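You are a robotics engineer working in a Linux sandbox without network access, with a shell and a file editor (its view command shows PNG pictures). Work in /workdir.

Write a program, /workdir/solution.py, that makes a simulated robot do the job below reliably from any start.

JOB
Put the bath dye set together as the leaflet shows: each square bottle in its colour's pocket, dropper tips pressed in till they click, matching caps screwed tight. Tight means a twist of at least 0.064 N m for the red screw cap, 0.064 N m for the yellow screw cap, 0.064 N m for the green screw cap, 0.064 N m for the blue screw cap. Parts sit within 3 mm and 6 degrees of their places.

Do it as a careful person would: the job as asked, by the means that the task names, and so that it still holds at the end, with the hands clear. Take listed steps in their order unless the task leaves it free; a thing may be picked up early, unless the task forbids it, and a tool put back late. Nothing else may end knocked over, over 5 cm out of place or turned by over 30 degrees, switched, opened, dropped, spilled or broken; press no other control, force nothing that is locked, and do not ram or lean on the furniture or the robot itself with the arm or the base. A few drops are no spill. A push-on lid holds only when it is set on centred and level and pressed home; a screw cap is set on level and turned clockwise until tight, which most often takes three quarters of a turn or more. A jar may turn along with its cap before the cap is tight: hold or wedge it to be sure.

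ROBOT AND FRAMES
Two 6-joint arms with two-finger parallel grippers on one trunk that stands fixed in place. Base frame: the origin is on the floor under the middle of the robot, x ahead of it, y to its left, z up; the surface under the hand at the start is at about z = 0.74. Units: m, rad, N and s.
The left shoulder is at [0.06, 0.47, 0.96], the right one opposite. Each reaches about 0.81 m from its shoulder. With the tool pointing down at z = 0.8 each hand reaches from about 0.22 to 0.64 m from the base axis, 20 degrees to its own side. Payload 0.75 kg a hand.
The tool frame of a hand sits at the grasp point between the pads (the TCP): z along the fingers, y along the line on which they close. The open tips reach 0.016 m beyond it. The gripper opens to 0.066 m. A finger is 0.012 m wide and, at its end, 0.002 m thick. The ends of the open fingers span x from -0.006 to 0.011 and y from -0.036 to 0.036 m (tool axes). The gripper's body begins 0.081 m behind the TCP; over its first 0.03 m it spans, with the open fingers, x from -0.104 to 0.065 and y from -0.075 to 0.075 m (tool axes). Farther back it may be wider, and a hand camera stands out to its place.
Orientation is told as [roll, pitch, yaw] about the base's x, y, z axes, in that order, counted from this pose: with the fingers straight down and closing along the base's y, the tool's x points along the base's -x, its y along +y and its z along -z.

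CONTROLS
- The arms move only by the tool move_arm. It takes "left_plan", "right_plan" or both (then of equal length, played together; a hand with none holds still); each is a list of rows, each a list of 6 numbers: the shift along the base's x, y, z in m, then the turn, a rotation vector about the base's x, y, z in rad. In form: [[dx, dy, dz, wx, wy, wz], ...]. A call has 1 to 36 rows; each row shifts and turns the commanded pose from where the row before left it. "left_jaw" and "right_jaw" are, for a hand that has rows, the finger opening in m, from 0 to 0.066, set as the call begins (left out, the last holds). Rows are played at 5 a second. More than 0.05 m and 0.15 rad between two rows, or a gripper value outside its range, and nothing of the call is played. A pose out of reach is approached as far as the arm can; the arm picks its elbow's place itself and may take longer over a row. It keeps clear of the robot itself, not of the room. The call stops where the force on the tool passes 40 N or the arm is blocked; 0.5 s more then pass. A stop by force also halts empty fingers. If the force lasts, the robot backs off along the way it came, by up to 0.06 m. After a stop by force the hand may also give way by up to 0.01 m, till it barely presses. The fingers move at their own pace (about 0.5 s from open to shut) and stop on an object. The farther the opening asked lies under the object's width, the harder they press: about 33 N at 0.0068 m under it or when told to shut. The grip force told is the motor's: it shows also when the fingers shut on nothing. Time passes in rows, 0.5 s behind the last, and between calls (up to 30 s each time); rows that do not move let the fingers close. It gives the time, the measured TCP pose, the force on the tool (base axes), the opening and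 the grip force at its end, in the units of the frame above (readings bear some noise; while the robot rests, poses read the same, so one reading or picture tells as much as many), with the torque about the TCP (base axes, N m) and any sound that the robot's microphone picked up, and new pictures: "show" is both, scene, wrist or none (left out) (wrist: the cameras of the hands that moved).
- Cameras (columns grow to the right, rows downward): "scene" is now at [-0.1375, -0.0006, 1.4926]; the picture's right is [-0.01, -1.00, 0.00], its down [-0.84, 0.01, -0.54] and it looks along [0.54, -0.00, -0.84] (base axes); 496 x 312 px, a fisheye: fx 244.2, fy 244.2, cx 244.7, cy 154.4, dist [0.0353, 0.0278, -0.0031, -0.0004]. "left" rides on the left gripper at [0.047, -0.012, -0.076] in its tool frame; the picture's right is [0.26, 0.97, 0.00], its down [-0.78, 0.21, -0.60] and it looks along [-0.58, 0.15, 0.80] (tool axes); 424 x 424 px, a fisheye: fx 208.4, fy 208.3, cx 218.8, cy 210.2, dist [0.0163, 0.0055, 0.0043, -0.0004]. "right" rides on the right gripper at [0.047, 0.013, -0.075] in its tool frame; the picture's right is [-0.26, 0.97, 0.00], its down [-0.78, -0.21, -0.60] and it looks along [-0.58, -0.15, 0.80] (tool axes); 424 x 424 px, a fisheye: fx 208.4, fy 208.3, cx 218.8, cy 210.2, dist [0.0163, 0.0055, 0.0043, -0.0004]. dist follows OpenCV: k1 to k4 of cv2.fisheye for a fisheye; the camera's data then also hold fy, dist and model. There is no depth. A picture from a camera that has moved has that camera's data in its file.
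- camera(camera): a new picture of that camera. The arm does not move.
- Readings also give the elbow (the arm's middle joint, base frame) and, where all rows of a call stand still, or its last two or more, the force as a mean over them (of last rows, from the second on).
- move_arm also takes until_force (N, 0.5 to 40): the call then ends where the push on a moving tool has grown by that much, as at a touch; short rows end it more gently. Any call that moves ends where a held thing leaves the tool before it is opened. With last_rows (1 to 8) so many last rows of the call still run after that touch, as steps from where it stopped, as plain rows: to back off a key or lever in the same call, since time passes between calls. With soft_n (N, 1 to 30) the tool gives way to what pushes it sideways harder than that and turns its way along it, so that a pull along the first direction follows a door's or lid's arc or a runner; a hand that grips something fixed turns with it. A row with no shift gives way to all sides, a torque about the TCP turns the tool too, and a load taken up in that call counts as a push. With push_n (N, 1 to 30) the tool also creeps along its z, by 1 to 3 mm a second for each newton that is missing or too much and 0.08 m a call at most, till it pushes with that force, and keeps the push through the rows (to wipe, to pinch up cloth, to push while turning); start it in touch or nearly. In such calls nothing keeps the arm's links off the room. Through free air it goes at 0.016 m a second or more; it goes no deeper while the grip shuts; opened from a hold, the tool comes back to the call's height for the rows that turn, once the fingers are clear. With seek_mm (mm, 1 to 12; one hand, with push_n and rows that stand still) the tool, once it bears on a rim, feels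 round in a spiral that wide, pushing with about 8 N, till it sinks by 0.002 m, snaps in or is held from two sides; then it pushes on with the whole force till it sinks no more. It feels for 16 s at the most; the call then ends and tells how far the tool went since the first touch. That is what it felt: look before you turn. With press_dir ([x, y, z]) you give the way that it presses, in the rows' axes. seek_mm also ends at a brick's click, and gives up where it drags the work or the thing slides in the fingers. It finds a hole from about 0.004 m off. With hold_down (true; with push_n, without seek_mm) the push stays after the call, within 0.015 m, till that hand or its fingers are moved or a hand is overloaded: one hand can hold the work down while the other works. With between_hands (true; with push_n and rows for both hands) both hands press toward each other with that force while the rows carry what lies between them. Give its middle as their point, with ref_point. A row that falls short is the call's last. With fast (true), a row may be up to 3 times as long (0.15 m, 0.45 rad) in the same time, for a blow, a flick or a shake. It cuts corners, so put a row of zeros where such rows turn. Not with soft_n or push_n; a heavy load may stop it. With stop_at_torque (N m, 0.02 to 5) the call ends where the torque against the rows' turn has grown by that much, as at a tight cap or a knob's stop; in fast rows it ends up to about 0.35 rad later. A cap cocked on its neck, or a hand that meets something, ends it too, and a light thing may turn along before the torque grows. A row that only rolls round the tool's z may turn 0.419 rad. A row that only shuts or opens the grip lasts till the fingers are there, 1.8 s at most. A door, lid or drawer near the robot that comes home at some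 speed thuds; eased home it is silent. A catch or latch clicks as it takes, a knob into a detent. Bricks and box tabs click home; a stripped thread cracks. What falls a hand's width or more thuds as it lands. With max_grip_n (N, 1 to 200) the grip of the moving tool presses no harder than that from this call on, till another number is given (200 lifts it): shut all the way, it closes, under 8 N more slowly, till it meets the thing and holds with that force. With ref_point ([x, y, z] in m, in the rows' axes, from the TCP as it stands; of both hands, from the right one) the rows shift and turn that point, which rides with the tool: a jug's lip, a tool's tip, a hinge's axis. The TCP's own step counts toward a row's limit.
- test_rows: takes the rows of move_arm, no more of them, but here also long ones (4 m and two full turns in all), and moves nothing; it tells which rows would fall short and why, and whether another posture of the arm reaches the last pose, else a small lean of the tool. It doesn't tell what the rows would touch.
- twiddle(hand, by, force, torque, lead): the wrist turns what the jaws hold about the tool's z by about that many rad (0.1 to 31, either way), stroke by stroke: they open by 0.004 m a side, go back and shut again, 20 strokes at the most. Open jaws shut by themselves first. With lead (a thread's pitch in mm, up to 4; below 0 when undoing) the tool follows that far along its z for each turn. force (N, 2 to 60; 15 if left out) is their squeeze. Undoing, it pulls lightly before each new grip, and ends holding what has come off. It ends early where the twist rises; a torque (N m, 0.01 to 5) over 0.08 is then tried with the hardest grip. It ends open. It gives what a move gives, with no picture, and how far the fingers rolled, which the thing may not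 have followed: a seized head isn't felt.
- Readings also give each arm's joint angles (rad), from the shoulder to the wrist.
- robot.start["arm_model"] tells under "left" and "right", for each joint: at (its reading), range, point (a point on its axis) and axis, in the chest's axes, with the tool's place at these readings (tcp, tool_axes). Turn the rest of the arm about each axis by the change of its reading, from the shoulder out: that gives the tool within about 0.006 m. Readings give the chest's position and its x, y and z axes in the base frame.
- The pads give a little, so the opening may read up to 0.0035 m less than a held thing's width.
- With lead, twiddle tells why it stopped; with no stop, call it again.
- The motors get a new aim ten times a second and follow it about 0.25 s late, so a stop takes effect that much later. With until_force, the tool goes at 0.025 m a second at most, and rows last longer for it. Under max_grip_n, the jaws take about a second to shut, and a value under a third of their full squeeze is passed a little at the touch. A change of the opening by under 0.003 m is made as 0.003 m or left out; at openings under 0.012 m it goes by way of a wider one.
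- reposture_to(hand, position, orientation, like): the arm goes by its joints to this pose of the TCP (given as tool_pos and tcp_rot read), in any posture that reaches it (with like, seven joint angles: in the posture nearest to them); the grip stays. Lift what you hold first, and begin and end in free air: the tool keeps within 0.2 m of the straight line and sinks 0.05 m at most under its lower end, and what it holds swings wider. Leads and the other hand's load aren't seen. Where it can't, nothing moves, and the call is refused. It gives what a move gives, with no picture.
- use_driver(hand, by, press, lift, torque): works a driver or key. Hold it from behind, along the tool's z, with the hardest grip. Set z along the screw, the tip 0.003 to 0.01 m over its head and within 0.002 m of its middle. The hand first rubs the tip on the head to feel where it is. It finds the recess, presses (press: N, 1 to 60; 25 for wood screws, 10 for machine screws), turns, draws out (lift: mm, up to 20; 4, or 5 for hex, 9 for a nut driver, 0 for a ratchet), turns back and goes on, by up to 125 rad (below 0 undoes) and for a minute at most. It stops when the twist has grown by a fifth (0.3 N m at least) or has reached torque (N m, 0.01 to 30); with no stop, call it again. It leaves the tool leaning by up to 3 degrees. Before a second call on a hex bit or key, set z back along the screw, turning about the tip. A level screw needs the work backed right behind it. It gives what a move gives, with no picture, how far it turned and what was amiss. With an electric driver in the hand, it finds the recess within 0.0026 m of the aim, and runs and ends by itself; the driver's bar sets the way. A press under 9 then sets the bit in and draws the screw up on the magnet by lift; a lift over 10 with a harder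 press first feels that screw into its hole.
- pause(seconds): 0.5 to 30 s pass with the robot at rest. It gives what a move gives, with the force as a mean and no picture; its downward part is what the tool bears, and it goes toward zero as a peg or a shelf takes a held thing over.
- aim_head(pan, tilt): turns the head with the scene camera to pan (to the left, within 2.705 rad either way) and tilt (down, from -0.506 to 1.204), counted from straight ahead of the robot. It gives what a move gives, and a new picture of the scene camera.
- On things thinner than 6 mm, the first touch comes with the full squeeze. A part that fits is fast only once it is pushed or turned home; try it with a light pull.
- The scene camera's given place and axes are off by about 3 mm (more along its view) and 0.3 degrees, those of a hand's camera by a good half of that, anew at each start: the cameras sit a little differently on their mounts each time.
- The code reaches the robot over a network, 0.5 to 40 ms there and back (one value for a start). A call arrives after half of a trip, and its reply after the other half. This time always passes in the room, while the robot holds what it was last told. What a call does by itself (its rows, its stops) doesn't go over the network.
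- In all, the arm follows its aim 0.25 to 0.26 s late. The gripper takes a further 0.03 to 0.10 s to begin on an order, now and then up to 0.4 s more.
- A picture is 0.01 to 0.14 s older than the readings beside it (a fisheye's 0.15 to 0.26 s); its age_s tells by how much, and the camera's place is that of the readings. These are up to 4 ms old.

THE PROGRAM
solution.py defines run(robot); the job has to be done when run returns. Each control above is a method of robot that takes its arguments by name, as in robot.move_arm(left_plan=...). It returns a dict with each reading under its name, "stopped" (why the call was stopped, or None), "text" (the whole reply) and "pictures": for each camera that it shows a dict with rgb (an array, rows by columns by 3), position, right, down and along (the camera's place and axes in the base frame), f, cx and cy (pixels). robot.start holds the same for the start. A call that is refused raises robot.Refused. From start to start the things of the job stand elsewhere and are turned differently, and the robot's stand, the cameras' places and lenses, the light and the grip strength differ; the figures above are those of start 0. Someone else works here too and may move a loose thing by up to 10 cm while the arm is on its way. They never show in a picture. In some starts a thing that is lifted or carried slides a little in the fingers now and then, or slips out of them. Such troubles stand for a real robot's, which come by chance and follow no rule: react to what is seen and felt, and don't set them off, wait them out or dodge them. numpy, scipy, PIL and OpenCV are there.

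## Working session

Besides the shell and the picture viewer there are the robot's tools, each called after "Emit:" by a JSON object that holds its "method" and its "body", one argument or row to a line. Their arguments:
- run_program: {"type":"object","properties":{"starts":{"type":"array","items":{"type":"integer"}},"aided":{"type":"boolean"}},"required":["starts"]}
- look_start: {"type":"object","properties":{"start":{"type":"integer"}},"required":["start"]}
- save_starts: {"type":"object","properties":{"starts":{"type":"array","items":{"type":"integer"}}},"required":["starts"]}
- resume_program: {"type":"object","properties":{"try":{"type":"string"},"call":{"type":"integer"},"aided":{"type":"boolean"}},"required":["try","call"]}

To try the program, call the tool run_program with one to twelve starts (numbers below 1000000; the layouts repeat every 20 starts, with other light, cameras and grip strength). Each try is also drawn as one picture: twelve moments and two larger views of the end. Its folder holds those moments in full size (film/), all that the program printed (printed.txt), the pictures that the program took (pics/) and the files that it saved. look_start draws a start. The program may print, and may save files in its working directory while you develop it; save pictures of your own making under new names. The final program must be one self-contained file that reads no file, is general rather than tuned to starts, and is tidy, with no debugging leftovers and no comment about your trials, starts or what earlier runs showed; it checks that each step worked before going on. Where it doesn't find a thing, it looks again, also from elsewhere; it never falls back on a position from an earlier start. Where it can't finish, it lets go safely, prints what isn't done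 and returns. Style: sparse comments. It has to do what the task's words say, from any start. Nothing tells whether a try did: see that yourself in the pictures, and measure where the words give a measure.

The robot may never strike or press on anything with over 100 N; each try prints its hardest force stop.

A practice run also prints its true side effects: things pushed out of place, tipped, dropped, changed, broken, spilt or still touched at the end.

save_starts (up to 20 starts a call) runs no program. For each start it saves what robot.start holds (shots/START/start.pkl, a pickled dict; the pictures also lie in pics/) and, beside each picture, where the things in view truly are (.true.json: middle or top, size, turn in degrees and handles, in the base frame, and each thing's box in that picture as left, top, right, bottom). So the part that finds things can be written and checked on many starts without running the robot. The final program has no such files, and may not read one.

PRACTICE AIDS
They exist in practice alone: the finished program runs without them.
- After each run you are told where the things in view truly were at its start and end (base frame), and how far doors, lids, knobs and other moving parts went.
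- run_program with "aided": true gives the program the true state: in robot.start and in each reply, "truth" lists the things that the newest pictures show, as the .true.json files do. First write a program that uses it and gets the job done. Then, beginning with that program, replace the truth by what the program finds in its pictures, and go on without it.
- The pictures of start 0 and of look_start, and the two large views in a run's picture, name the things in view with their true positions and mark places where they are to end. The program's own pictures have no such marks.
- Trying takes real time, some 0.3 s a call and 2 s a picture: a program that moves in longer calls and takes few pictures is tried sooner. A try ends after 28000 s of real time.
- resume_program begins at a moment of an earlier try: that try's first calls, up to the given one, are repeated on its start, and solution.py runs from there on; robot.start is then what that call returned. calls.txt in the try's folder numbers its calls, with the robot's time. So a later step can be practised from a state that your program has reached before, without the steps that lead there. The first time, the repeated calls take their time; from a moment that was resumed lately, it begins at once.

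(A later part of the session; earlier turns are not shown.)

```bash
cd /workdir && cat src/g_job.py
```

```text
NUDGES = [(0, 0), (0, 0), (0.0015, 0), (-0.0015, 0), (0, 0.0015), (0, -0.0015), (0.003, 0), (-0.003, 0)]
THREAD_LEAD = 0.003 / (2 * np.pi)


class Job(Workplace):
    def reaches(self, arm, part):
        return arm.distance(self.socket(part, 0).p) < REACH

    def hide_stand(self, view, whole=False):
        """Masks the parts in the stand, and if asked the stand too."""
        for part in self.fitted:
            view.hide(self.socket(part, part.seat)(part.hull()))
        if whole:
            for k in range(4):
                view.hide(self.stand(pocket_centre(k) + box((-0.037, 0.037), (-0.05, 0.035), (-0.034, 0), 0.04)))

    def note(self, view, wanted, centre, half):
        """Enters the places of the loose parts that the view shows, as far as they are needed next."""
        self.hide_stand(view, whole=True)
        sorts = (Tip, Cap) if isinstance(wanted, Tip) else type(wanted)
        tips = None
        for part in self.parts:
            if part.pose or part in self.fitted or not isinstance(part, sorts):
                continue
            level = np.r_[centre[:2], TABLE + 0.004 - part.bottom]
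            if isinstance(part, Tip):
                found = tips = scan(view, part, level, half) if tips is None else tips
            else:
                found = scan(view, part, level, half)
            for score, pose in found:
                taken = any(norm((pose.p - other.p)[:2]) < 0.018 for _, other in self.standing())
                near = min(arm.distance(pose.p) for arm in self.arms) < REACH + 0.02
                if score > part.sure and near and not taken and self.leaflet.clearance(pose.p[None]) > 0:
                    part.pose = pose
                    break

    def search(self, part):
        """Looks over the table with the hands' cameras till the part is seen."""
        side = 1 if isinstance(part, Bottle) else -1
        first = part.last_seen if part.last_seen is not None else self.first_stand.p + (-0.07, 0.31 * side, 0)
        spots = sorted(box((0.27, 0.51), (-0.6, 0.6), (0, 0), 0.15)[::2], key=lambda spot: norm((spot - first)[:2]))
        for spot in [first] + spots:
            arm = min(self.arms, key=lambda arm: arm.distance(spot))
            spot = np.array([max(spot[0], 0.24), spot[1], TABLE + part.top / 2])
            pose = self.viewpoint(arm, spot, 0.17, 0.0)
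            if pose:
                self.make_way(arm)
                self.travel(arm, pose, jaw=OPEN)
                self.note(arm.look(), part, spot, 0.18)
                if part.pose:
                    return
        raise Unfinished(f"the {part.name} is nowhere to be seen")

    def sight(self, arm, part, known=None):
        """Refines the part's pose from a new picture; gives what is known of it then."""
        view = arm.look()
        found = scan(view, part, part.pose.p, 0.018 if known is None else 0.005)
        if found and found[0][0] > (0.45 if known is None else 0.3):
            start = found[0][1]
            spin = wrap(yaw_of(start.R) - yaw_of(part.pose.R), np.pi / 2) if isinstance(part, Bottle) else 0.0
            start.R = yawed(yaw_of(part.pose.R) + spin)
            prior, known = (start, information([0.004, 0.004, 0.003, 0.01, 0.01, 0.1])) if known is None else \
                (part.pose, loosened(known, [0.0008] * 3 + [0.004] * 3))
            fit = fit_edges(view, part.edges, prior, known, (3, 2, 2), floor=3, start=start)
            if fit.share > 0.4:
                part.pose, part.last_seen = fit.pose, fit.pose.p
                return fit.known
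        part.pose, part.last_seen = None, part.pose.p
        self.note(view, part, part.last_seen, 0.14)
        raise Setback(f"the {part.name} is not where it was")

    def grip_choices(self, arm, part):
        """On the trays, small parts are taken with the gripper's long bracket turned away from the tall things behind."""
        if isinstance(part, Bottle):
            yaws = wrap(yaw_of(part.pose.R), np.pi / 2) + np.pi / 2 * np.array([0, -1, 1, 2])
        elif part.pose.p[0] + 0.055 < self.stand.p[0] and abs(part.pose.p[1]) < 0.1:
            yaws = [0, np.pi, -0.4, 0.4, -1.57, 1.57]
        else:
            yaws = [np.pi, 3.0, 2.8, -3.0, -2.8, 0, 2.4, -2.4, 1.57, -1.57]
        for x, z, width in part.grips:
            for yaw in yaws:
                grip = hand(part.pose.p, yaw) @ Pose((-x, 0, -z))
                grip.width = width
                yield [grip.raised(part.top + FINGER_END + 0.008 - z), grip]

    def pick(self, arm, part):
        self.make_way(arm)
        if arm.gap > part.opening + 0.003:
            arm.open(part.opening)
        choice = self.roomiest(arm, self.grip_choices(arm, part), part.opening, part.pose.p)
        if not choice:
            raise Unfinished(f"the {part.name} can't be got at")
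        hover, grip = choice
        part.pose = Pose(part.pose.p, grip.R @ DOWNWARD)
        wanted, rise = grip.inv() @ part.pose, hover.p[2] - grip.p[2]

        def over(height):
            return Pose(part.pose.p + height * UP, yawed(yaw_of(part.pose.R))) @ wanted.inv()

        above = [[over(rise + 0.025) @ Pose((-shift, 0, 0))] for shift in (0.044, 0.03, 0.015, 0)]
        self.travel(arm, (self.roomiest(arm, above, part.opening) or [hover])[0], jaw=part.opening)
        known = self.sight(arm, part)
        arm.move(over(rise), step=0.015)
        arm.settle(over(rise), 0.0025)
        self.sight(arm, part, known)
        arm.move(over(rise), over(0.004), step=0.008)
        arm.settle(over(0), 0.0008, 4)
        x, _, z = arm.pose.inv()(part.pose.p)
        arm.width = grip.width
        arm.shut()
        if not arm.grips():
            raise Setback(f"the fingers missed the {part.name}")
        arm.load, arm.held = part, Pose((x, 0, z), DOWNWARD)
        arm.move(arm.pose.raised(0.025), step=0.008)

    def sight_load(self, view, arm):
        """Measures how the load lies in the fingers, and masks it."""
        part = arm.load
        if not arm.grips():
            raise Setback(f"the {part.name} has slipped")
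        prior = view.tool @ arm.held
        edges = part.edges(prior.inv()(view.cam.p))
        shifts = box((-0.002, 0.002), (-0.001, 0.001), (-0.004, 0.014), 0.0006)
        score = agreement(view, edges, prior, shifts @ view.tool.R.T) - 12 * np.linalg.norm(shifts * [2, 2, 1], axis=1)
        start = view.tool @ arm.held.moved(shifts[np.argmax(score)])
        fit = fit_edges(view, part.edges, prior, information([0.0007, 0.0005, 0.002, 0.004, 0.01, 0.006]), (3, 2, 2), floor=3, start=start)
        if fit.share > 0.4:
            arm.held = view.tool.inv() @ fit.pose
        view.hide(fit.pose(part.hull()))

    def sight_stand(self, view, doubt):
        """Finds the stand within doubt of where it was; if it isn't there, looks for it from the head."""
        self.hide_stand(view)
        shifts = level_grid((0, 0, 0), (doubt, doubt), 0.001).reshape(-1, 3)
        start = self.stand.moved(shifts[np.argmax(agreement(view, STAND_EDGES[::2], self.stand, shifts))])
        known = information([doubt, doubt, 0.003, 0.012, 0.012, 0.03])
        fit = fit_edges(view, lambda _: STAND_EDGES, self.stand, known, (5, 4, 3, 2, 2), start=start)
        if fit.share < 0.5 or fit.hits < 60:
            self.survey_scene()
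            raise Setback("the stand is not where it was")
        self.stand = fit.pose

    def let_go(self, arm, opening):
        arm.relax()
        arm.load = None
        arm.open(opening)

    def free_spots(self):
        """Bare places on the table before the stand that both hands reach, the best first."""
        grid = level_grid((0.33, 0, TABLE), (0.15, 0.18), 0.003)
        room = 0.003 * cv2.distanceTransform(bare_table(self.scene, grid).astype(np.uint8), cv2.DIST_L2, 5)
        spots = [(min(r, 0.045) - 0.03 * p[0] - 0.03 * abs(p[1]), p) for r, p in zip(room.ravel(), grid.reshape(-1, 3))
                 if r > 0.018 and 0.235 < p[0] < self.stand.p[0] - 0.055 and max(arm.distance(p) for arm in self.arms) < REACH - 0.01
                 and all(norm((p - pose.p)[:2]) > 0.05 for _, pose in self.standing())]
        kept = []
        for _, spot in sorted(spots, key=lambda item: -item[0]):
            if all(norm(spot - other) > 0.02 for other in kept):
                kept.append(spot)
        return kept

    def put_down(self, arm, part):
        """Stands the part where the other hand can take it."""
        self.make_way(arm)
        downs = (Pose(spot - part.bottom * UP, yawed(yaw)) @ arm.held.inv() for spot in self.free_spots() for yaw in (0, np.pi, -0.4, 0.4))
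        choice = self.roomiest(arm, ([down.raised(0.03), down] for down in downs), part.opening)
        if not choice:
            raise Unfinished(f"there is no room to pass the {part.name} on")
        place = choice[1] @ arm.held
        self.travel(arm, choice[0])
        view = arm.look()
        self.sight_load(view, arm)
        if bare_table(view, level_grid((*place.p[:2], TABLE), (0.016, 0.016), 0.002)).mean() < 0.8:
            self.survey_scene()
            raise Setback("something is in the way on the table")
        goal = place @ arm.held.inv()
        arm.move(goal.raised(0.009), step=0.008)
        if arm.lower(goal.raised(-0.008), 3.5) > 0.015 or not arm.grips():
            raise Setback(f"the {part.name} did not come down on the table")
        part.pose = Pose((*(arm.pose @ arm.held).p[:2], place.p[2]), place.R)
        self.let_go(arm, part.opening)
        arm.move(arm.pose.raised(0.04), step=0.012)

    def place(self, arm, part):
        """Takes the part in the hand to its pocket, or its bottle, and puts it home."""
        self.make_way(arm)
        facing = yaw_of(arm.pose.R @ DOWNWARD)
        yaws = np.arange(4) * np.pi / 2 if isinstance(part, Bottle) else np.arange(16) * np.pi / 8
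        yaws = sorted(yaws, key=lambda yaw: abs(np.cos(yaw)) + 0.1 * abs(wrap(yaw + yaw_of(self.stand.R) - facing)))

        def over(height, nudge=(0, 0)):
            return self.socket(part, height, yaw) @ Pose((*nudge, 0)) @ arm.held.inv()

        choices = [[self.socket(part, height, yaw) @ arm.held.inv() for height in (part.clear + 0.006, part.seat)] for yaw in yaws]
        choice = self.roomiest(arm, choices, part.opening - 0.006, self.socket(part, 0).p)
        if not choice:
            raise Unfinished(f"the place of the {part.name} can't be got at")
        yaw = yaws[choices.index(choice)]
        self.travel(arm, arm.drawn_in(over(part.clear + 0.018)))
        view = arm.look()
        self.sight_load(view, arm)
        self.sight_stand(view, 0.012)
        arm.move(over(part.clear + 0.008), step=0.008)
        for nudge in NUDGES:
            arm.settle(over(part.entry + 0.007, nudge), 0.0015)
            view = arm.look()
            self.sight_load(view, arm)
            self.sight_stand(view, 0.003)
            arm.settle(over(part.entry + 0.005, nudge), 0.0006, 4)
            left = arm.lower(over(part.seat - 0.005, nudge), 6.0 if isinstance(part, Bottle) else 3.5) - 0.005
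            if not arm.grips():
                raise Setback(f"the {part.name} has slipped")
            if left < 0.0055 and (not isinstance(part, Tip) or self.press(arm, over(part.seat, nudge))):
                self.fitted.append(part)
                if isinstance(part, Cap):
                    arm.load = None
                    return self.screw(arm, part, arm.held)
                self.let_go(arm, part.opening - 0.005)
                return arm.move(arm.drawn_in(arm.pose.raised(0.04)), step=0.012)
        raise Setback(f"the {part.name} does not go in")

    def press(self, arm, goal):
        """Pushes straight down, harder and harder, till the tip clicks."""
        for force in range(8, 30, 3):
            if "snap" in arm.heard or "click" in arm.heard:
                return True
            arm.bear([goal.raised(arm.pose.p[2] - goal.p[2])], force)
        return "snap" in arm.heard or "click" in arm.heard

    def roll_room(self, arm, pose_at, direction, target):
        """How far the wrist can roll from where it is: clockwise for direction 1."""
        angle = 0.0
        while abs(arm.q[5] - arm.sign * direction * (angle + 0.125)) < 2.95 and \
                self.clearance(arm, [pose_at(direction * (angle + 0.125))], 0.04, target) > 0.006:
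            angle += 0.125
        return angle

    def screw(self, arm, cap, held):
        """Turns the cap in strokes. The grip is light, so that the pads slip soon after the cap is tight."""
        axis, turned = (arm.pose @ held).p, 0.0

        def pose_at(angle):
            sunk = min(0.006, THREAD_LEAD * (turned + max(angle, 0)))
            return Pose(axis - sunk * UP, yawed(yaw - angle)) @ held.inv()

        for _ in range(16):
            arm.shut(11)
            yaw = yaw_of((arm.pose @ held).R)
            stroke = self.roll_room(arm, pose_at, 1, axis)
            angles = np.arange(0.125, stroke + 0.01, 0.125)
            for i in range(0, len(angles), 6):
                poses = [pose_at(angle) for angle in angles[i:i + 6]]
                arm.bear(poses, 2.5)
                behind = -arm.pose.to(poses[-1])[5]
                if (behind > 0.015 or arm.twist > 0.1) and self.is_tight(arm):
                    self.let_go(arm, 0.04)
                    self.tight.append(cap)
                    return arm.move(arm.drawn_in(arm.pose.raised(0.04)), step=0.012)
            turned += stroke
            if turned > 22:
                break
            arm.open(0.04)
            yaw, held = yaw_of((arm.pose @ held).R), Pose((0, 0, cap.grips[0][1]), DOWNWARD)
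            back = self.roll_room(arm, pose_at, -1, axis)
            arm.bear([pose_at(-angle) for angle in np.arange(0, back + 0.01, 0.125)])
        raise Setback(f"the {cap.name} does not get tight")

    def is_tight(self, arm):
        twists = []
        for _ in range(4):
            arm.take(self.robot.pause(seconds=0.5))
            twists.append(arm.twist)
        return np.mean(twists) > 0.12

    def stand_shift(self):
        """The least shift of the stand over bare table that brings all its pockets into reach."""
        pockets = self.stand([pocket_centre(k) for k in range(4)])
        if all(min(arm.distance(p) for arm in self.arms) < REACH for p in pockets):
            return None
        self.hide_stand(self.scene, whole=True)
        outline = self.stand(box((-0.134, 0.134), (-0.046, 0.046), (-0.034, -0.034), 0.006))
        for shift in sorted(box((-0.2, 0), (-0.08, 0.08), (0, 0), 0.004)[::2], key=norm):
            if all(min(arm.distance(p + shift) for arm in self.arms) < REACH - 0.007 for p in pockets) and \
                    bare_table(self.scene, outline + shift).mean() > 0.995 and self.leaflet.clearance(outline + shift) > 0.004:
                return shift
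        raise Unfinished("the stand can't be brought into reach")

    def pull_stand(self, shift):
        """Draws the stand nearer by the wall between two empty pockets."""
        full = {part.pocket for part in self.fitted}
        walls = [(pocket_centre(k) + pocket_centre(k + 1)) / 2 for k in (1, 0, 2) if not full & {k, k + 1}]
        yaw = yaw_of(self.stand.R)
        facing = wrap(yaw + np.pi / 2, np.pi) - yaw

        def tool(height):
            return self.stand @ Pose(wall + height * UP, yawed(facing) @ turn([0, -lean, 0]) @ DOWNWARD) @ Pose((-0.0034, 0, -FINGER_END))

        for wall, lean, arm in itertools.product(walls, np.arange(0, 0.75, 0.1), self.arms):
            if all(arm.posture(tool(height).moved(0.006 * arm.outward(tool(0).p))) is not None for height in (0.04, -0.016)):
                break
        else:
            raise Unfinished("the stand can't be taken hold of")
        self.make_way(arm)
        self.travel(arm, tool(0.04), jaw=0.045)
        self.sight_stand(arm.look(), 0.012)
        arm.move(tool(0.008), step=0.008)
        self.sight_stand(arm.look(), 0.004)
        arm.settle(tool(0.006), 0.001)
        arm.move(tool(-0.014), step=0.005)
        arm.width = 0.0275
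        arm.shut()
        if arm.grips():
            arm.move(arm.pose.moved(shift + 0.003 * unit(shift) + 0.001 * UP), step=0.005)
        self.let_go(arm, 0.042)
        arm.move(arm.pose.raised(0.04), step=0.01)
        self.survey_scene()

    def advance(self, part):
        arm = next((arm for arm in self.arms if arm.load is part), None)
        if not arm:
            shift = self.stand_shift()
            if shift is not None:
                return self.pull_stand(shift)
            if not part.pose:
                self.search(part)
            arm = min(self.arms, key=lambda arm: (arm.distance(part.pose.p) > REACH, not self.reaches(arm, part), arm.distance(part.pose.p)))
            self.pick(arm, part)
        arm.heard = ""
        if self.reaches(arm, part):
            self.place(arm, part)
        else:
            self.put_down(arm, part)

    def recover(self):
        for arm in self.arms:
            if arm.load and not arm.grips():
                arm.load.pose, arm.load.last_seen, arm.load = None, arm.pose.p, None
            if arm.pose.p[2] < CRUISE - 0.01:
                arm.relax()
                if not arm.load:
                    arm.open(min(OPEN, arm.gap + 0.012))
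                arm.move(arm.drawn_in(arm.pose.raised(CRUISE - arm.pose.p[2])), step=0.015)
            if not arm.in_step:
                self.park(arm)

    def prepare(self):
        self.survey_scene()
        self.first_stand = self.stand
        for arm in self.arms:
            for _ in range(4):
                good = self.calibrate(arm)
                if not self.survey_scene() and good:
                    break
            else:
                raise Unfinished(f"the {arm.side} arm could not be matched with its camera")

    def assemble(self):
        self.prepare()
        for part in self.parts:
            for _ in range(10):
                if part in self.fitted:
                    break
                try:
                    self.advance(part)
                except Setback as setback:
                    print(f"Trying again: {setback}.")
                    self.recover()
            else:
                raise Unfinished(f"the {part.name} could not be fitted")
        for arm in self.arms:
            self.park(arm)
```

```bash
cd /workdir && cat src/c_fingers.py src/c_round.py src/e_room.py src/f_workplace.py tools/xdev.py tools/m1.py tools/mk.sh tools/mkr.sh tools/ed.py tools/dev.py tools/k12.py
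```

```text
FINGER_END = 0.016
FINGER_SECTIONS = np.array([  # z, x from, x to, y from, y to, in mm from the middle of the pad's plane
    [17, -2.5, 9.5, -0.7, 3.2], [-35, -21, 19.5, 3.5, 25], [-43, -23, 26, 4, 29], [-56, -29, 29, 2, 29], [-74, -29, 24, 2, 26]])


def finger_edges(gap):
    """The outlines of both fingers, in the tool's frame."""
    parts = []
    for side in (-1, 1):
        for a, b, normal in (((-2.6, 0.33, 12.7), (-22.6, 5.8, -43.4), (0, -1, 0)),
                             ((0.4, 0.0, 16.0), (6.2, 0.0, 16.0), (0, -1, 0)),
                             ((9.0, 3.76, 12.5), (17.1, 20.7, -27.5), (1, 0.3, 0))):
            a, b = (np.array([a, b]) / 1000 + [0, gap / 2, 0]) * [1, side, 1]
            parts.append(line(a, b, np.array(normal) * [1, side, 1], (0.7, 0.15, 0.15), spacing=0.002))
    return joined(parts)


def finger_sections(gap, side):
    """Points round one finger at many heights, in the tool's frame."""
    levels = np.linspace(FINGER_SECTIONS[0, 0], FINGER_SECTIONS[-1, 0], 19)
    x0, x1, y0, y1 = [np.interp(-levels, -FINGER_SECTIONS[:, 0], c) for c in FINGER_SECTIONS[:, 1:].T]
    return np.stack([np.stack([x0 + t * (x1 - x0), side * (y + 500 * gap), levels], -1)
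                     for t in (0, 0.33, 0.67, 1) for y in (y0, y1)], 1) / 1000


def past_fingers(view):
    """A mask of the pixels that show the room rather than the gripper or the lens's dark rim."""
    rows, cols = np.indices(view.rgb.shape[:2])
    free = (np.hypot(cols - view.centre[0], rows - view.centre[1]) < 1.1 * view.f[0]) & (rows < 0.86 * len(rows))
    free = free.astype(np.uint8)
    for side in (-1, 1):
        pixels = np.round(view.project(view.tool(finger_sections(view.gap, side)))).astype(np.int32)
        for pair in zip(pixels, pixels[1:]):
            cv2.fillConvexPoly(free, cv2.convexHull(np.concatenate(pair)), 0)
    return cv2.erode(free, np.ones((3, 3), np.uint8)).astype(np.float32)


class Turned:
    """A solid of revolution, given by its profile: (radius, height) in mm, from the bottom up."""

    def __init__(self, profile):
        self.profile = np.array(profile, float) / 1000
        r, z = self.profile.T
        self.normals = unit(np.stack([np.diff(z), -np.diff(r)], 1))

    def radius(self, z):
        r, heights = self.profile.T
        return np.interp(z, heights + 1e-7 * np.arange(len(r)), r, left=-1, right=-1)

    def hides(self, points, eye):
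        track = points[:, None] + unit(eye - points)[:, None] * np.arange(0.0008, 0.06, 0.0008)[:, None]
        return (np.hypot(track[..., 0], track[..., 1]) < self.radius(track[..., 2]) - 0.00005).any(1)

    def outline(self, eye, step=(0, 0, 0), spacing=0.001, group=0):
        """Its silhouette, including the places where it stands out against itself."""
        away, bearing = np.hypot(*eye[:2]), np.arctan2(eye[1], eye[0])
        parts = []
        for i, (r, z) in enumerate(self.profile[1:-1]):
            below, above = self.normals[i], self.normals[i + 1]
            if below[0] * above[1] - below[1] * above[0] > 0:
                ring = circle(r, z, step, group, max(8, int(2 * np.pi * r / spacing)))
                sight = eye - ring.point
                facing = np.stack([(sight * ring.normal).sum(1), sight[:, 2]], 1) @ np.array([below, above]).T > 0
                ring.normal = ring.normal * (below + above)[0] + UP * (below + above)[1]
                parts.append(ring[facing[:, 0] != facing[:, 1]])
        for a, b, (nr, nz) in zip(self.profile, self.profile[1:], self.normals):
            cosine = (nr * a[0] + nz * (a[1] - eye[2])) / (nr * away + 1e-12)
            if abs(cosine) < 0.98 and norm(b - a) > 2 * spacing:
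                for angle in bearing + np.array([1, -1]) * np.arccos(cosine):
                    out = np.array([np.cos(angle), np.sin(angle), 0])
                    ends = [out * r + z * UP for r, z in (a + (b - a) * t for t in (0.08, 0.92))]
                    parts.append(line(*ends, out * nr + nz * UP, step, group, spacing))
        edges = joined(parts)
        return edges[~self.hides(edges.point, eye)]

    def ring(self, eye, radius, z, step=(0, 0, 0), group=1, spacing=0.001):
        edges = circle(radius / 1000, z / 1000, step, group, max(8, int(2 * np.pi * radius / 1000 / spacing)))
        return edges[~self.hides(edges.point, eye)]

    def inside(self, heights):
        return np.vstack([circle(0.6 * self.radius(z / 1000), z / 1000, 0, count=6).point for z in heights])

    def hull(self):
        return np.vstack([circle(r + 0.001, z, 0, count=12).point for r, z in self.profile])


GRIPPER_BODY = np.vstack([box((-0.025, 0.03), (-0.075, 0.075), (-0.1, -0.076)), box((-0.118, -0.04), (-0.025, 0.025), (-0.137, -0.095)),
                          box((0.03, 0.066), (-0.025, 0.025), (-0.092, -0.072)), box((-0.04, 0.04), (-0.04, 0.04), (-0.215, -0.1), 0.03)])


def gripper_points(gap):
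    return np.vstack([GRIPPER_BODY, finger_sections(gap, 1).reshape(-1, 3), finger_sections(gap, -1).reshape(-1, 3)])


class Leaflet:
    """The standing leaflet. Its frame lies at the right end of its foot, x toward its back and y along it."""
    width, height, lean = 0.42, 0.265, 0.555
    yaws = (0.0,)

    def __init__(self, view, stand):
        shifts = level_grid((0.45, 0.25, TABLE), (0.25, 0.4), 0.004).reshape(-1, 3)
        score, _ = rate(view, self, Pose((0.45, 0.25, TABLE)), shifts - (0.45, 0.25, TABLE))
        if score.max() > 0.52:
            self.pose = fit_edges(view, self.edges, Pose(shifts[np.argmax(score)]), information([0.005, 0.005, 1e-4, 1e-3, 1e-3, 0.05]), (2, 1.5)).pose
        else:
            self.pose = Pose((stand.p[0] - 0.04, stand.p[1] + 0.14, TABLE))

    def face(self, y, z):
        return np.stack(np.broadcast_arrays(self.lean * np.array(z), y, z), -1)

    def edges(self, _):
        foot, ridge = self.face((0, 0.2), 0), self.face((0, 0.2), self.height)
        return joined([line(*foot, (-1, 0, 0), 0, spacing=0.008), line(*ridge, UP, 0, spacing=0.008),
                       line(foot[0], ridge[0], (0, -1, 0), 0, spacing=0.008), line(foot[0], (0.19, 0, 0), (0, -1, 0), 0, spacing=0.006)])

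    def patches(self, _):
        return {"white": self.face(0.008, np.linspace(0.01, 0.25, 7)), "dim": self.face(np.linspace(0.03, 0.12, 7), 0.06),
                "red": np.array([(-0.012, y, 0) for y in (-0.01, 0.01, 0.03, 0.05)])}

    def clearance(self, points):
        x, y, z = self.pose.inv()(points).T
        face = (self.lean * z - x) / np.hypot(1, self.lean)
        return np.max([face, x - 0.2, -y, y - self.width, z - self.height], 0).min()


def part_clearance(part, pose, points):
    x, y, z = (points - pose.p).T
    return np.maximum(np.hypot(x, y) - part.radius, z - part.top).min()


def stand_clearance(stand, points):
    x, y, z = stand.inv()(points).T
    return np.max([np.abs(x) - 0.13, np.abs(y) - 0.042, z], 0).min()


def bare_table(view, grid):
    """Which points of a raster on the table show its red top, or can't be seen."""
    return (view.sample(grid, view.likeness["red"]) > 0.5) | (view.sample(grid, view.free) < 0.5)


CRUISE = 0.9
REACH = 0.578
STAND_EDGES = stand_edges()
HEAD_AIMS = ((0.15, 0.95), (-0.3, 0.95), (0.55, 0.95), (0.15, 0.7))
STUDY = ((0.15, 0.0), (0.12, 0.5), (0.12, -0.7), (0.095, 0.0), (0.13, 0.25), (0.11, -0.35), (0.14, -0.15))


class Workplace:
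    """The arms, and what they know of the things round them."""

    def __init__(self, robot):
        self.robot = robot
        self.arms = [Arm(robot, "left"), Arm(robot, "right")]
        self.parts = [sort(colour) for sort in (Bottle, Tip, Cap) for colour in COLOURS]
        self.fitted, self.tight = [], []
        self.head = self.scene = self.stand = self.first_stand = self.leaflet = None

    def socket(self, part, height, yaw=0.0):
        return self.stand @ Pose(pocket_centre(part.pocket) + height * UP, yawed(yaw))

    def standing(self):
        """The parts whose places are known, with their poses."""
        loads = [arm.load for arm in self.arms]
        return [(part, self.socket(part, part.seat) if part in self.fitted else part.pose)
                for part in self.parts if part not in loads and (part in self.fitted or part.pose)]

    def clearance(self, arm, poses, gap, target=None):
        """The least room between the gripper, at any of the poses, and the things round it, but for the target."""
        points = np.vstack([pose(gripper_points(gap)) for pose in poses])
        room = [self.leaflet.clearance(points)] if self.leaflet else [1.0]
        if arm.load and self.leaflet:
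            room.append(self.leaflet.clearance(np.vstack([(pose @ arm.held)(arm.load.hull()) for pose in poses])))
        low = points[points[:, 2] < 0.87]
        if len(low) and self.stand:
            room.append(stand_clearance(self.stand, low) + 0.004)
            room += [part_clearance(part, pose, low) + 0.004 for part, pose in self.standing()
                     if target is None or norm((pose.p - target)[:2]) > 0.012]
        return min(room)

    def roomiest(self, arm, choices, gap, target=None):
        """Of several choices, each a list of poses, the first that is in reach and has room enough, else the roomiest."""
        best, most = None, 0.0
        for poses in choices:
            if any(arm.posture(pose) is None for pose in poses):
                continue
            room, last = self.clearance(arm, poses, gap, target), poses[-1]
            if room > most and (last.p[0] > 0.29 or last.p[2] > 0.83 or arm.admits(last)):
                best, most = poses, room
                if room > 0.012:
                    break
        return best

    def travel(self, arm, goal, jaw=None):
        """Rises, crosses over to the goal by the roomiest way, and comes down to it."""
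        here, gap, best = arm.pose, max(arm.gap, jaw or 0), (-1.0, None)
        way = here.to(goal)
        if norm(way[:2]) < 0.06 and norm(way[3:]) < 0.25 and not arm.load and here.p[2] > goal.p[2] - 0.01:
            return arm.move(goal, jaw=jaw)
        for height, back in ((CRUISE, 0), (CRUISE, 0.01), (CRUISE + 0.05, 0), (CRUISE + 0.05, 0.06)):
            ends = [arm.drawn_in(pose.raised(max(0, height - pose.p[2]))) for pose in (here, goal)]
            drawn_back = [Pose(np.r_[min(here.p[0], goal.p[0]) - back, end.p[1:]], end.R) for end in ends if back]
            route = arm.route([ends[0], *drawn_back, ends[1], goal])
            room = self.clearance(arm, [pose for pose in route if pose.p[2] > CRUISE - 0.01], gap)
            if room > best[0] + 0.002:
                best = (room, route)
            if room > 0.01:
                break
        arm.follow(best[1], jaw=jaw)

    def park(self, arm):
        rest = hand((0.22, 0.4 * arm.sign, 0.98))
        if not arm.in_step:
            if arm.pose.p[2] < 0.95:
                arm.move(arm.drawn_in(arm.pose.raised(0.95 - arm.pose.p[2])))
            arm.reposture(rest)
        elif norm(arm.pose.to(rest)) > 0.05:
            self.travel(arm, rest)

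    def make_way(self, arm):
        for other in self.arms:
            if other is not arm:
                self.park(other)

    def survey_scene(self):
        """Finds the stand and the leaflet with the head's camera; tells whether the stand has moved."""
        for arm in self.arms:
            self.park(arm)
        for aim in HEAD_AIMS:
            if aim != self.head:
                self.robot.aim_head(pan=aim[0], tilt=aim[1])
                self.robot.pause(seconds=0.5)
                self.head = aim
            view = View(self.robot.camera(camera="scene")["pictures"]["scene"])
            stand = find_stand(view)
            if stand:
                moved = not self.scene or norm(stand.to(self.scene.stand) * [1, 1, 1, 0, 0, 0.1]) > 0.004
                self.scene, view.stand, self.stand = view, stand, stand
                self.leaflet = self.leaflet or Leaflet(view, stand)
                return moved
        raise Setback("the stand is nowhere to be seen")

    def viewpoint(self, arm, target, distance, yaw):
        """A pose from which the camera sees target beyond the fingertips; the tool leans as far as it must to get there."""
        axis = np.cross(arm.outward(target), UP)
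        choices = []
        for lean in np.arange(0, 0.8, 0.1):
            for spin in (0, -0.3, 0.3, -0.6):
                R = turn(lean * axis) @ yawed(yaw + spin) @ DOWNWARD
                pose = Pose(target - R @ [0.032, 0, distance], R)
                choices.append([pose, pose.moved(0.005 * arm.outward(target))])
        best = self.roomiest(arm, choices, OPEN)
        return best and best[0]

    def calibrate(self, arm):
        """Looks at the stand from several sides to learn the arm's true poses; tells whether that came out well."""
        self.make_way(arm)
        stand, views, sightings = self.scene.stand, [], []
        facing = wrap(yaw_of(stand.R) + np.pi / 2, np.pi)
        for distance, yaw in STUDY:
            pose = self.viewpoint(arm, stand.p, distance, facing + yaw * arm.sign)
            if not pose:
                continue
            self.travel(arm, pose, jaw=OPEN)
            view, guess = arm.look(), stand
            views.append(view)
            arm.fit_mount(views)
            if not sightings:
                guess = match_stand(view, stand.p, 0.05, yaw_of(stand.R) + np.radians(np.arange(-9, 10, 3)))[1] or stand
            fit = fit_edges(view, lambda _: STAND_EDGES, guess, information([0.02] * 3 + [0.1] * 3), (10, 8, 6, 4, 3, 2, 2))
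            if fit.share > 0.5 and fit.hits > 120:
                sightings.append((view.q, view.cam.inv() @ fit.pose, fit.info))
                stand, misfit = arm.calibrate(sightings, self.scene.stand)
                if misfit > 6 or len(sightings) == 4:
                    return misfit < 6
        return False


# ---- development hooks
import pickle, time as _time
np.set_printoptions(suppress=True,linewidth=220,precision=2)
VIEWS=[]
def keep(v,tag=''):
    VIEWS.append((tag,v)); return v
def dump(extra=None):
    out=[]
    for tag,v in VIEWS:
        d={k:x for k,x in v.__dict__.items() if k not in ('free','smooth','grain','likeness')}; d['rgb']=v.rgb.astype(np.uint8)
        for k in list(d):
            if isinstance(d[k],Pose): d[k]=('pose',d[k].p,d[k].R)
        out.append((tag,d))
    pickle.dump((out,extra),open('views.pkl','wb'))
class Spy:
    def __init__(s,robot): s._r=robot; s.start=robot.start; s.Refused=robot.Refused; s.truth=robot.start.get('truth'); s.n=0; s.t=0; s.pics=0
    def __getattr__(s,name):
        f=getattr(s._r,name)
        def call(**k):
            r=f(**k); s.n+=1; s.t=r.get('time_s',s.t)
            if r.get('pictures'): s.pics+=1; s.truth=r.get('truth')
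            ex=[ln for ln in r.get('text','').split('\n') if any(w in ln for w in ('heard','reach','stopped','short'))]
            if ex and name!='test_rows': print(f'[{s.n} {s.t:.1f}]',name,'TEXT',*ex)
            return r
        return call
SPY=None
def log(*a): print(f'[{SPY.n} {SPY.t:.1f}]',*a)
def P3(P): return f'{P.p*1e3} yaw {np.degrees(yaw_of(P.R)):.1f}'
import inspect
def caller(k=2): return inspect.stack(0)[k].function
_look=Arm.look
def look(self):
    v=_look(self); v.truth=SPY.truth; v.side=self.side; v.call=SPY.n; v.load=self.load and self.load.name; v.held=self.held
    keep(v,caller()); return v
Arm.look=look
_fit=fit_edges
def fit_edges(view,model,prior,known,*a,**k):
    f=_fit(view,model,prior,known,*a,**k); d=prior.to(f.pose)
    log(f'   v{len(VIEWS)-1} fit {caller()} {f.hits}/{f.seen} at {f.pose.p*1e3} moved {d[:3]*1e3} {np.degrees(d[3:])}')
    view.__dict__.setdefault('fits',[]).append((getattr(getattr(model,'__self__',None),'name','stand' if caller()!='fit_mount' else 'mount'),f.pose.p,f.pose.R,prior.p,prior.R))
    return f
_match=match_stand
def match_stand(view,*a,**k):
    r=_match(view,*a,**k); log('   match',round(r[0],2),r[1] and P3(r[1]))
    if view.tool is None: view.truth=SPY.truth; keep(view,'scene')
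    return r
_cal=Arm.calibrate
def cal(self,s,st):
    r=_cal(self,s,st); log(self.side,'offsets',np.degrees(self.offsets),'stand',P3(r[0]),'misfit %.1f'%r[1]); return r
Arm.calibrate=cal
def st(a,goal=None):
    s=f"{a.side} p {a.pose.p*1e3}"
    if goal is not None: m=goal.to(a.pose); s+=f" err {m[:3]*1e3} {np.degrees(m[3:])}"
    return s+f" F {a.reply[a.side+'_force']} Mz {a.twist} gap {a.gap*1e3:.1f} g {a.reply[a.side+'_grasp_force']}"
def wrapm(cls,name,after=None,before=None):
    f=getattr(cls,name)
    def g(self,*a,**k):
        if before: before(self,*a,**k)
        r=f(self,*a,**k)
        if after: after(self,r,*a,**k)
        return r
    g.__name__=name; setattr(cls,name,g)
def truths(*names):
    return '; '.join(f"{t['name']} {t['centre']} y{t['yaw']:.0f} t{t['tilt']}" for t in (SPY.truth or []) if any(n in t['name'] for n in names))
def tname(part): return {'bottle':part.colour+' stock','cap':part.colour+' screw'}.get(part.sort,'dropper')
JOB=None
def snapshot(tag):
    import copy
    S={'arms':[{k:v for k,v in a.__dict__.items() if k not in('robot','reply','load')} for a in JOB.arms],'loads':[a.load and JOB.parts.index(a.load) for a in JOB.arms],
       'job':{k:v for k,v in JOB.__dict__.items() if k not in('robot','arms')},'start':START0}
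    import io
    class Pk(pickle.Pickler):
        def reducer_override(s,o):
            if isinstance(o,(Pose,View,Chain,Part,Leaflet)): return (dict,(),None,None,iter([('__cls',type(o).__name__)]+[(k,v) for k,v in o.__dict__.items() if k not in('smooth','grain','likeness','truth','fits')]))
            return NotImplemented
    with open(f'snap_{SPY.n}.pkl','wb') as f: Pk(f).dump(S)
    log('SNAP',tag)
def unsnap(path,robot):
    memo={}
    def re(o):
        if id(o) in memo: return memo[id(o)]
        if isinstance(o,dict) and '__cls' in o:
            c=globals()[o['__cls']]; x=c.__new__(c); memo[id(o)]=x; x.__dict__.update({k:re(v) for k,v in o.items() if k!='__cls'}); return x
        if isinstance(o,dict): return {k:re(v) for k,v in o.items()}
        if isinstance(o,list): return [re(v) for v in o]
        return o
    S=pickle.load(open(path,'rb')); global START0; START0=S['start']; now=robot.start; robot.start={**now,**START0}
    S=re(S); job=Job(robot); job.__dict__.update(S['job'])
    for a,d,l in zip(job.arms,S['arms'],S['loads']):
        a.__dict__.update(d); a.load=None if l is None else job.parts[l]; a.take(now)
    return job
START0=None
wrapm(Arm,'settle',after=lambda a,r,g,*x,**k:log('   settled',st(a,g)))
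wrapm(Arm,'lower',after=lambda a,r,g,*x,**k:log('   lowered left %.1f'%(r*1e3),st(a,g)))
wrapm(Arm,'shut',after=lambda a,r,*x,**k:log('   shut',st(a)))
wrapm(Arm,'open',after=lambda a,r,*x,**k:log('   open',st(a)))
wrapm(Arm,'bear',after=lambda a,r,poses,push=0,**k:log('      bear',push,st(a,poses[-1]),'q5 %.2f'%a.q[5]))
wrapm(Arm,'admits',after=lambda a,r,g:r or log('   not admitted',P3(g)))
wrapm(Job,'advance',before=lambda j,p:snapshot(p.name))
for n_ in('pick','place','put_down'): wrapm(Job,n_,before=lambda j,a,p,n_=n_:log('==',n_,a.side,p.name,p.pose and P3(p.pose)))
wrapm(Job,'pull_stand',before=lambda j,s:log('== pull',s*1e3),after=lambda j,r,s:log('   pulled',P3(j.stand),truths('stand')))
wrapm(Job,'screw',before=lambda j,a,c,h:log('== screw'))
wrapm(Job,'is_tight',after=lambda j,r,a:log('   tight?',r))
wrapm(Job,'sight',after=lambda j,r,a,p,*x:log('      in tool',a.pose.inv()(p.pose.p)*1e3,truths(tname(p)) if not x else ''))
wrapm(Job,'sight_load',after=lambda j,r,v,a:log('      held',a.held.p*1e3,np.degrees(turn_of(a.held.R@DOWNWARD)),'|',truths(tname(a.load)) if a.load.sort!='dropper tip' else [(t['centre'],t['tilt']) for t in SPY.truth or [] if 'dropper' in t['name'] and norm(np.array(t['centre'])-a.pose.p)<0.04]))
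wrapm(Job,'note',after=lambda j,r,*x:log('   noted',[(p.name[:22],np.round(p.pose.p[:2]*1e3).tolist()) for p in j.parts if p.pose and p not in j.fitted]))
_scan=scan
def scan(view,part,centre,half):
    r=_scan(view,part,centre,half); log('      scan',part.sort,part.colour,half,[(round(s,2),np.round(p.p[:2]*1e3).tolist()) for s,p in r[:6]]); return r
def begin(robot,snap=None):
    global SPY,JOB,START0
    SPY=robot=Spy(robot)
    if snap:
        import glob
        JOB=unsnap(glob.glob(f'/workdir/runs/{snap[0]}*/snap_{snap[1]}.pkl')[0],robot); Job.prepare=lambda s:None; SPY.n=snap[1]
    else:
        START0={k:robot.start[k] for k in ('arm_model','chest position','chest axes','pictures')}
        JOB=Job(robot)
    return JOB
def run(robot):
    job=begin(robot)
    try: job.assemble()
    finally: dump(); log('END pictures',SPY.pics)
#!/bin/bash
cd /workdir; cat src/[a-y]_*.py tools/xdev.py $1 > solution.py; python3 -m py_compile solution.py
#!/bin/bash
# mkr.sh RUN CALL : build for a resume
cat > /workdir/tools/m2.py <<EOT
def run(robot):
    job=begin(robot,snap=('$1',$2))
    try: job.assemble()
    finally: dump(); log('END pictures',SPY.pics)
EOT
/workdir/tools/mk.sh tools/m2.py
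def sub(f,a,b,n=1):
    f='/workdir/'+(f if '/' in f else 'src/'+f)
    s=open(f).read(); assert s.count(a)>=1,(f,a)
    assert n==0 or s.count(a)==1,('multiple',f,a)
    open(f,'w').write(s.replace(a,b))
import sys,glob,json,pickle,time,os
exec(''.join(open(f).read() for f in sorted(glob.glob('/workdir/src/[a-y]_*.py'))))
np.set_printoptions(suppress=True,linewidth=220,precision=2)
def start(s): return pickle.load(open(f'/workdir/shots/{s}/start.pkl','rb'))
def things(s):
    T={}
    for c in ['scene','left','right']:
        for t in json.load(open(f'/workdir/shots/{s}/pics/000_{c}.true.json'))['things']: T[(t['name'],tuple(t['centre']))]=t
    return list(T.values())
def named(T,n): return [t for t in T if t['name']==n]
def show(name,ims,cols=3):
    ims=[np.clip(i,0,255).astype(np.uint8) for i in ims]
    H=max(i.shape[0] for i in ims);W=max(i.shape[1] for i in ims)
    ims=[np.pad(i,((0,H-i.shape[0]),(0,W-i.shape[1]),(0,0))) for i in ims]
    while len(ims)%cols: ims.append(ims[0]*0)
    cv2.imwrite(f'/workdir/view/{name}.png',np.vstack([np.hstack(ims[i:i+cols]) for i in range(0,len(ims),cols)])[...,::-1])
def crop(view,P,half=60,sc=4,marks=(),text=''):
    c=np.round(view.project(P)).astype(int) if len(P)==3 else np.array(P)
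    M=np.array([[-sc,0,(half+c[0])*sc],[0,-sc,(half+c[1])*sc]],float)
    im=np.clip(cv2.warpAffine(view.rgb,M,(2*half*sc,2*half*sc),flags=cv2.INTER_CUBIC),0,255).astype(np.uint8)
    for pts,col in marks:
        for q in (pts if pts.shape[1]==2 else view.project(pts))@M[:,:2].T+M[:,2]: cv2.circle(im,(int(round(q[0]*8)),int(round(q[1]*8))),8,col,-1,cv2.LINE_AA,3)
    cv2.putText(im,text,(4,14),0,0.45,(255,255,0),1)
    return im
def load_views(run):
    out,extra=pickle.load(open(glob.glob(f'/workdir/runs/{run}*/views.pkl')[0],'rb')); V=[]
    for tag,d in out:
        v=View.__new__(View); v.__dict__.update({k:(Pose(x[1],x[2]) if isinstance(x,tuple) and len(x)==3 and x[0]=='pose' else x) for k,x in d.items()})
        v.rgb=v.rgb.astype(np.float32); v.free=np.ones(v.rgb.shape[:2],np.float32); v.tag=tag; V.append(v)
    return V,extra
def side(view,xy,z0,z1,half=0.022,px=0.00008,text=''):
    d=unit(np.r_[xy-view.cam.p[:2],0]); r=np.cross(d,UP)
    u,z=np.meshgrid(np.arange(-half,half,px),np.arange(z1,z0,-px))
    P=np.r_[xy,0]+u[...,None]*r+z[...,None]*UP
    q=view.project(P).astype(np.float32); im=np.clip(cv2.remap(view.rgb,q[...,0],q[...,1],cv2.INTER_CUBIC),0,255).astype(np.uint8)
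    for k in range(int(np.ceil(z0*200)),int(z1*200)+1):
        y=int(round((z1-k/200)/px)); cv2.putText(im,str(k*5),(2,y+4),0,0.4,(0,255,0),1)
        for j in range(-int(half*200),int(half*200)+1): cv2.circle(im,(int(round((j/200+half)/px)),y),1 if j else 2,(0,255,0),-1)
    cv2.putText(im,text,(60,14),0,0.5,(255,255,0),1)
    return im
exec(open('/workdir/tools/dev.py').read())
V,_=load_views(sys.argv[1]); ims=[]
for i in map(int,sys.argv[2:]):
    v=V[i]; f=[f for f in v.fits if f[0]=='stand'][-1]; P=Pose(f[1],f[2])
    v.free=past_fingers(v)
    for k,c in enumerate(COLOURS): b=Bottle(c); v.hide((Pose(f[3],f[4])@Pose(pocket_centre(k)+b.seat*UP))(b.hull()))
    found,across,strength,seen=find_edges(v,STAND_EDGES,P,2)
    at=v.project(P(STAND_EDGES.point)); good=seen&(strength>5)&(np.linalg.norm(found-at,axis=1)<0.8)
    ims.append(crop(v,(212,190),190,2.4*1 if 0 else 2,[(at[good],(0,255,0)),(at[seen&~good],(255,0,255))],str(i)))
show('f',ims,2)
```

```bash
cd /workdir && cat tools/e11.py; ls runs runs/023 | head -80; ls tools
```

```text
def run(robot):
    job=begin(robot); REC=[]
    L,R=job.arms
    for a in job.arms: job.park(a)
    def rec(a,tag): REC.append((tag,a.aim_q.copy(),a.q.copy(),a.reply[a.side+'_force'],a.reply[a.side+'_moment'],a.pose.p.copy(),a.chain.solve(a.q)[1],a.slack.copy()))
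    a=L
    for spot in ((0.345,0.03),(0.31,0.085)):
        job.travel(a,hand((*spot,0.89),1.57),jaw=0.0); rec(a,'travel')
        a.move(hand((*spot,0.87),1.57),step=0.008); rec(a,'move')
        a.move(hand((*spot,0.86),1.57),step=0.008); rec(a,'move')
        def down(d,n=1,still=0):
            q0=a.q; dq=a.joints_for(a.pose.raised(-d),q0)-q0; a0=a.aim_q
            a.send([a0+dq*(i+1)/n for i in range(n)],still=still); rec(a,f'down {d*1e3:.0f} n{n}')
        for i in range(5): down(0.003)
        for i in range(3): a.take(SPY.pause(seconds=1.0)); rec(a,'pause')
        for i in range(5): down(0.001)
        for i in range(3): down(0.008,2)
        a.take(SPY.pause(seconds=3.0)); rec(a,'pause')
        for i in range(25):
            down(0.003)
            if a.reply['left_force'][2]>22: break
        for i in range(2): a.take(SPY.pause(seconds=1.0)); rec(a,'pause')
        for i in range(16): down(-0.003)
        a.move(hand((*spot,0.89),1.57),step=0.008); rec(a,'move')
    pickle.dump(REC,open('rec.pkl','wb'))
runs:
002_start1
003_start0
004_start3
005_start10
006_start2
007_start7
008_start7
009_start7
010_start7
011_start7
012_start7
013_start7
014_start7
015_start7
016_start7
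017_start13
018_start10
018_start13
018_start9
019_start7
020_start7
021_start7
022_start7
023_start7
a1.py
a2.py
a3.py
a4.py
a5.py
a6.py
base.py
dev.py
e1.py
e10.py
e11.py
e2.py
e3.py
e4.py
e5.py
e6.py
e7.py
e8.py
e9.py
ed.py
k1.py
k10.py
k11.py
k12.py
k2.py
k3.py
k4.py
k5.py
k6.py
k7.py
k8.py
k9.py
kin.py
lay.py
m1.py
m2.py
mk.sh
mkr.sh
mont.py
reach.py
sv.py
t1.py
t2.py
t3.py
t4.py
t5.py
t6.py
t7.py
t8.py
t9.py
vis.py
xdev.py
xlib.pyls: cannot access 'runs/023': No such file or directory
```

```bash
cd /workdir && python3 tools/k12.py 023 6 10 12 21 && grep -n "fit sight_stand" runs/023_start7/printed.txt | head -40
```

```text
42:[400 452.3]    v6 fit sight_stand 247/272 at [332.54 -30.71 774.04] moved [-2.19 -0.79 -1.05] [ 0.21 -0.09  0.15]
46:[403 454.5]    v7 fit sight_stand 234/235 at [332.5  -30.72 774.06] moved [-0.04 -0.01  0.02] [-0.03 -0.   -0.06]
72:[436 496.0]    v10 fit sight_stand 220/259 at [336.97 -27.8  777.67] moved [4.47 2.92 3.61] [-0.21  0.32 -0.12]
76:[441 499.7]    v11 fit sight_stand 165/214 at [337.37 -31.29 778.27] moved [ 0.4  -3.49  0.6 ] [-0.22  0.25  0.03]
93:[461 515.9]    v12 fit sight_stand 164/208 at [337.91 -27.34 778.87] moved [0.55 3.95 0.6 ] [ 0.29  0.31 -0.06]
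105:[477 528.1]    v13 fit sight_stand 151/186 at [337.83 -27.13 779.03] moved [-0.08  0.21  0.16] [ 0.08  0.04 -0.04]
117:[491 539.1]    v14 fit sight_stand 147/181 at [338.57 -26.67 779.73] moved [0.74 0.46 0.71] [ 0.01  0.19 -0.02]
135:[509 553.5]    v15 fit sight_stand 153/196 at [338.23 -26.55 779.6 ] moved [-0.34  0.12 -0.13] [ 0.05 -0.01  0.03]
155:[531 570.8]    v16 fit sight_stand 149/186 at [338.65 -26.86 779.55] moved [ 0.42 -0.31 -0.04] [-0.05  0.04  0.05]
176:[553 588.3]    v17 fit sight_stand 154/205 at [337.86 -27.55 778.66] moved [-0.78 -0.7  -0.89] [-0.05 -0.07  0.01]
208:[587 624.5]    v20 fit sight_stand 179/244 at [337.3  -32.18 778.07] moved [-0.57 -4.62 -0.59] [-0.03  0.05  0.07]
212:[590 626.8]    v21 fit sight_stand 138/186 at [338.19 -29.38 779.44] moved [0.89 2.8  1.37] [ 0.09  0.08 -0.03]
231:[610 642.4]    v22 fit sight_stand 150/215 at [338.08 -32.59 779.01] moved [-0.11 -3.21 -0.43] [-0.11  0.23  0.04]
248:[630 658.2]    v23 fit sight_stand 149/197 at [338.45 -29.82 779.22] moved [0.37 2.77 0.21] [ 0.1   0.03 -0.06]
260:[644 669.1]    v24 fit sight_stand 131/186 at [338.73 -32.79 779.27] moved [ 0.28 -2.97  0.05] [-0.13  0.33  0.06]
272:[657 678.9]    v25 fit sight_stand 130/178 at [339.06 -29.7  779.55] moved [0.33 3.09 0.28] [ 0.18  0.04 -0.09]
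290:[677 694.5]    v26 fit sight_stand 138/185 at [338.91 -32.57 779.22] moved [-0.16 -2.87 -0.33] [0.   0.17 0.03]
302:[689 704.1]    v27 fit sight_stand 142/186 at [338.45 -33.12 778.87] moved [-0.46 -0.55 -0.35] [-0.02 -0.19  0.03]
320:[706 717.3]    v28 fit sight_stand 117/159 at [339.5  -29.86 780.16] moved [1.05 3.26 1.29] [-0.08  0.12 -0.02]
334:[720 729.1]    v29 fit sight_stand 147/217 at [339.03 -33.25 779.75] moved [-0.47 -3.39 -0.41] [0.01 0.08 0.03]
338:[723 731.3]    v30 fit sight_stand 135/185 at [338.6  -33.47 779.53] moved [-0.44 -0.22 -0.21] [ 0.01 -0.08  0.03]
356:[742 746.2]    v31 fit sight_stand 124/172 at [339.2  -30.07 779.93] moved [0.6 3.4 0.4] [ 0.06  0.04 -0.14]
375:[762 762.1]    v32 fit sight_stand 149/204 at [338.49 -32.65 779.14] moved [-0.71 -2.58 -0.79] [-0.01  0.1   0.04]
387:[777 773.4]    v33 fit sight_stand 135/185 at [338.93 -28.77 779.07] moved [ 0.44  3.88 -0.07] [0.08 0.27 0.05]
406:[795 787.4]    v34 fit sight_stand 146/216 at [338.78 -31.37 779.14] moved [-0.15 -2.6   0.07] [-0.07  0.35 -0.  ]
418:[808 797.4]    v35 fit sight_stand 139/185 at [339.18 -32.63 779.2 ] moved [ 0.39 -1.26  0.06] [ 0.04 -0.03 -0.06]
430:[822 808.6]    v36 fit sight_stand 140/191 at [338.74 -33.14 779.37] moved [-0.44 -0.51  0.17] [ 0.05 -0.17  0.1 ]
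449:[844 826.2]    v37 fit sight_stand 122/167 at [339.65 -29.93 779.94] moved [0.91 3.21 0.57] [-0.07  0.08 -0.02]
463:[860 839.2]    v38 fit sight_stand 155/227 at [339.16 -32.97 779.59] moved [-0.49 -3.04 -0.35] [0.   0.01 0.03]
467:[863 841.5]    v39 fit sight_stand 121/167 at [339.22 -33.55 779.35] moved [ 0.07 -0.57 -0.24] [ 0.02 -0.06 -0.07]
487:[883 857.3]    v40 fit sight_stand 130/173 at [338.97 -33.43 779.66] moved [-0.25  0.12  0.31] [ 0.07 -0.07  0.06]
506:[904 873.6]    v41 fit sight_stand 133/179 at [338.74 -33.28 779.27] moved [-0.23  0.15 -0.38] [-0.05 -0.13 -0.08]
524:[925 890.2]    v42 fit sight_stand 117/152 at [339.13 -33.24 779.42] moved [0.39 0.03 0.15] [-0.04  0.08  0.07]
536:[937 899.8]    v43 fit sight_stand 120/161 at [339.47 -32.94 779.79] moved [0.34 0.31 0.37] [ 0.03 -0.05 -0.05]
553:[955 914.0]    v44 fit sight_stand 125/178 at [338.91 -35.53 779.54] moved [-0.56 -2.6  -0.26] [-0.07  0.06  0.11]
565:[969 925.0]    v45 fit sight_stand 141/188 at [338.36 -35.4  779.16] moved [-0.55  0.13 -0.37] [ 0.16 -0.05 -0.09]
583:[988 940.1]    v46 fit sight_stand 112/150 at [339.63 -34.14 779.94] moved [1.27 1.26 0.78] [-0.08 -0.08 -0.06]
605:[1009 957.0]    v47 fit sight_stand 145/201 at [338.91 -34.1  779.68] moved [-0.72  0.04 -0.27] [-0.06 -0.12  0.04]
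609:[1013 960.0]    v48 fit sight_stand 128/171 at [338.81 -33.77 779.64] moved [-0.1   0.34 -0.04] [ 0.04 -0.1   0.04]
627:[1034 976.6]    v49 fit sight_stand 121/160 at [338.77 -33.82 779.41] moved [-0.05 -0.05 -0.23] [-0.01 -0.07  0.05]
```

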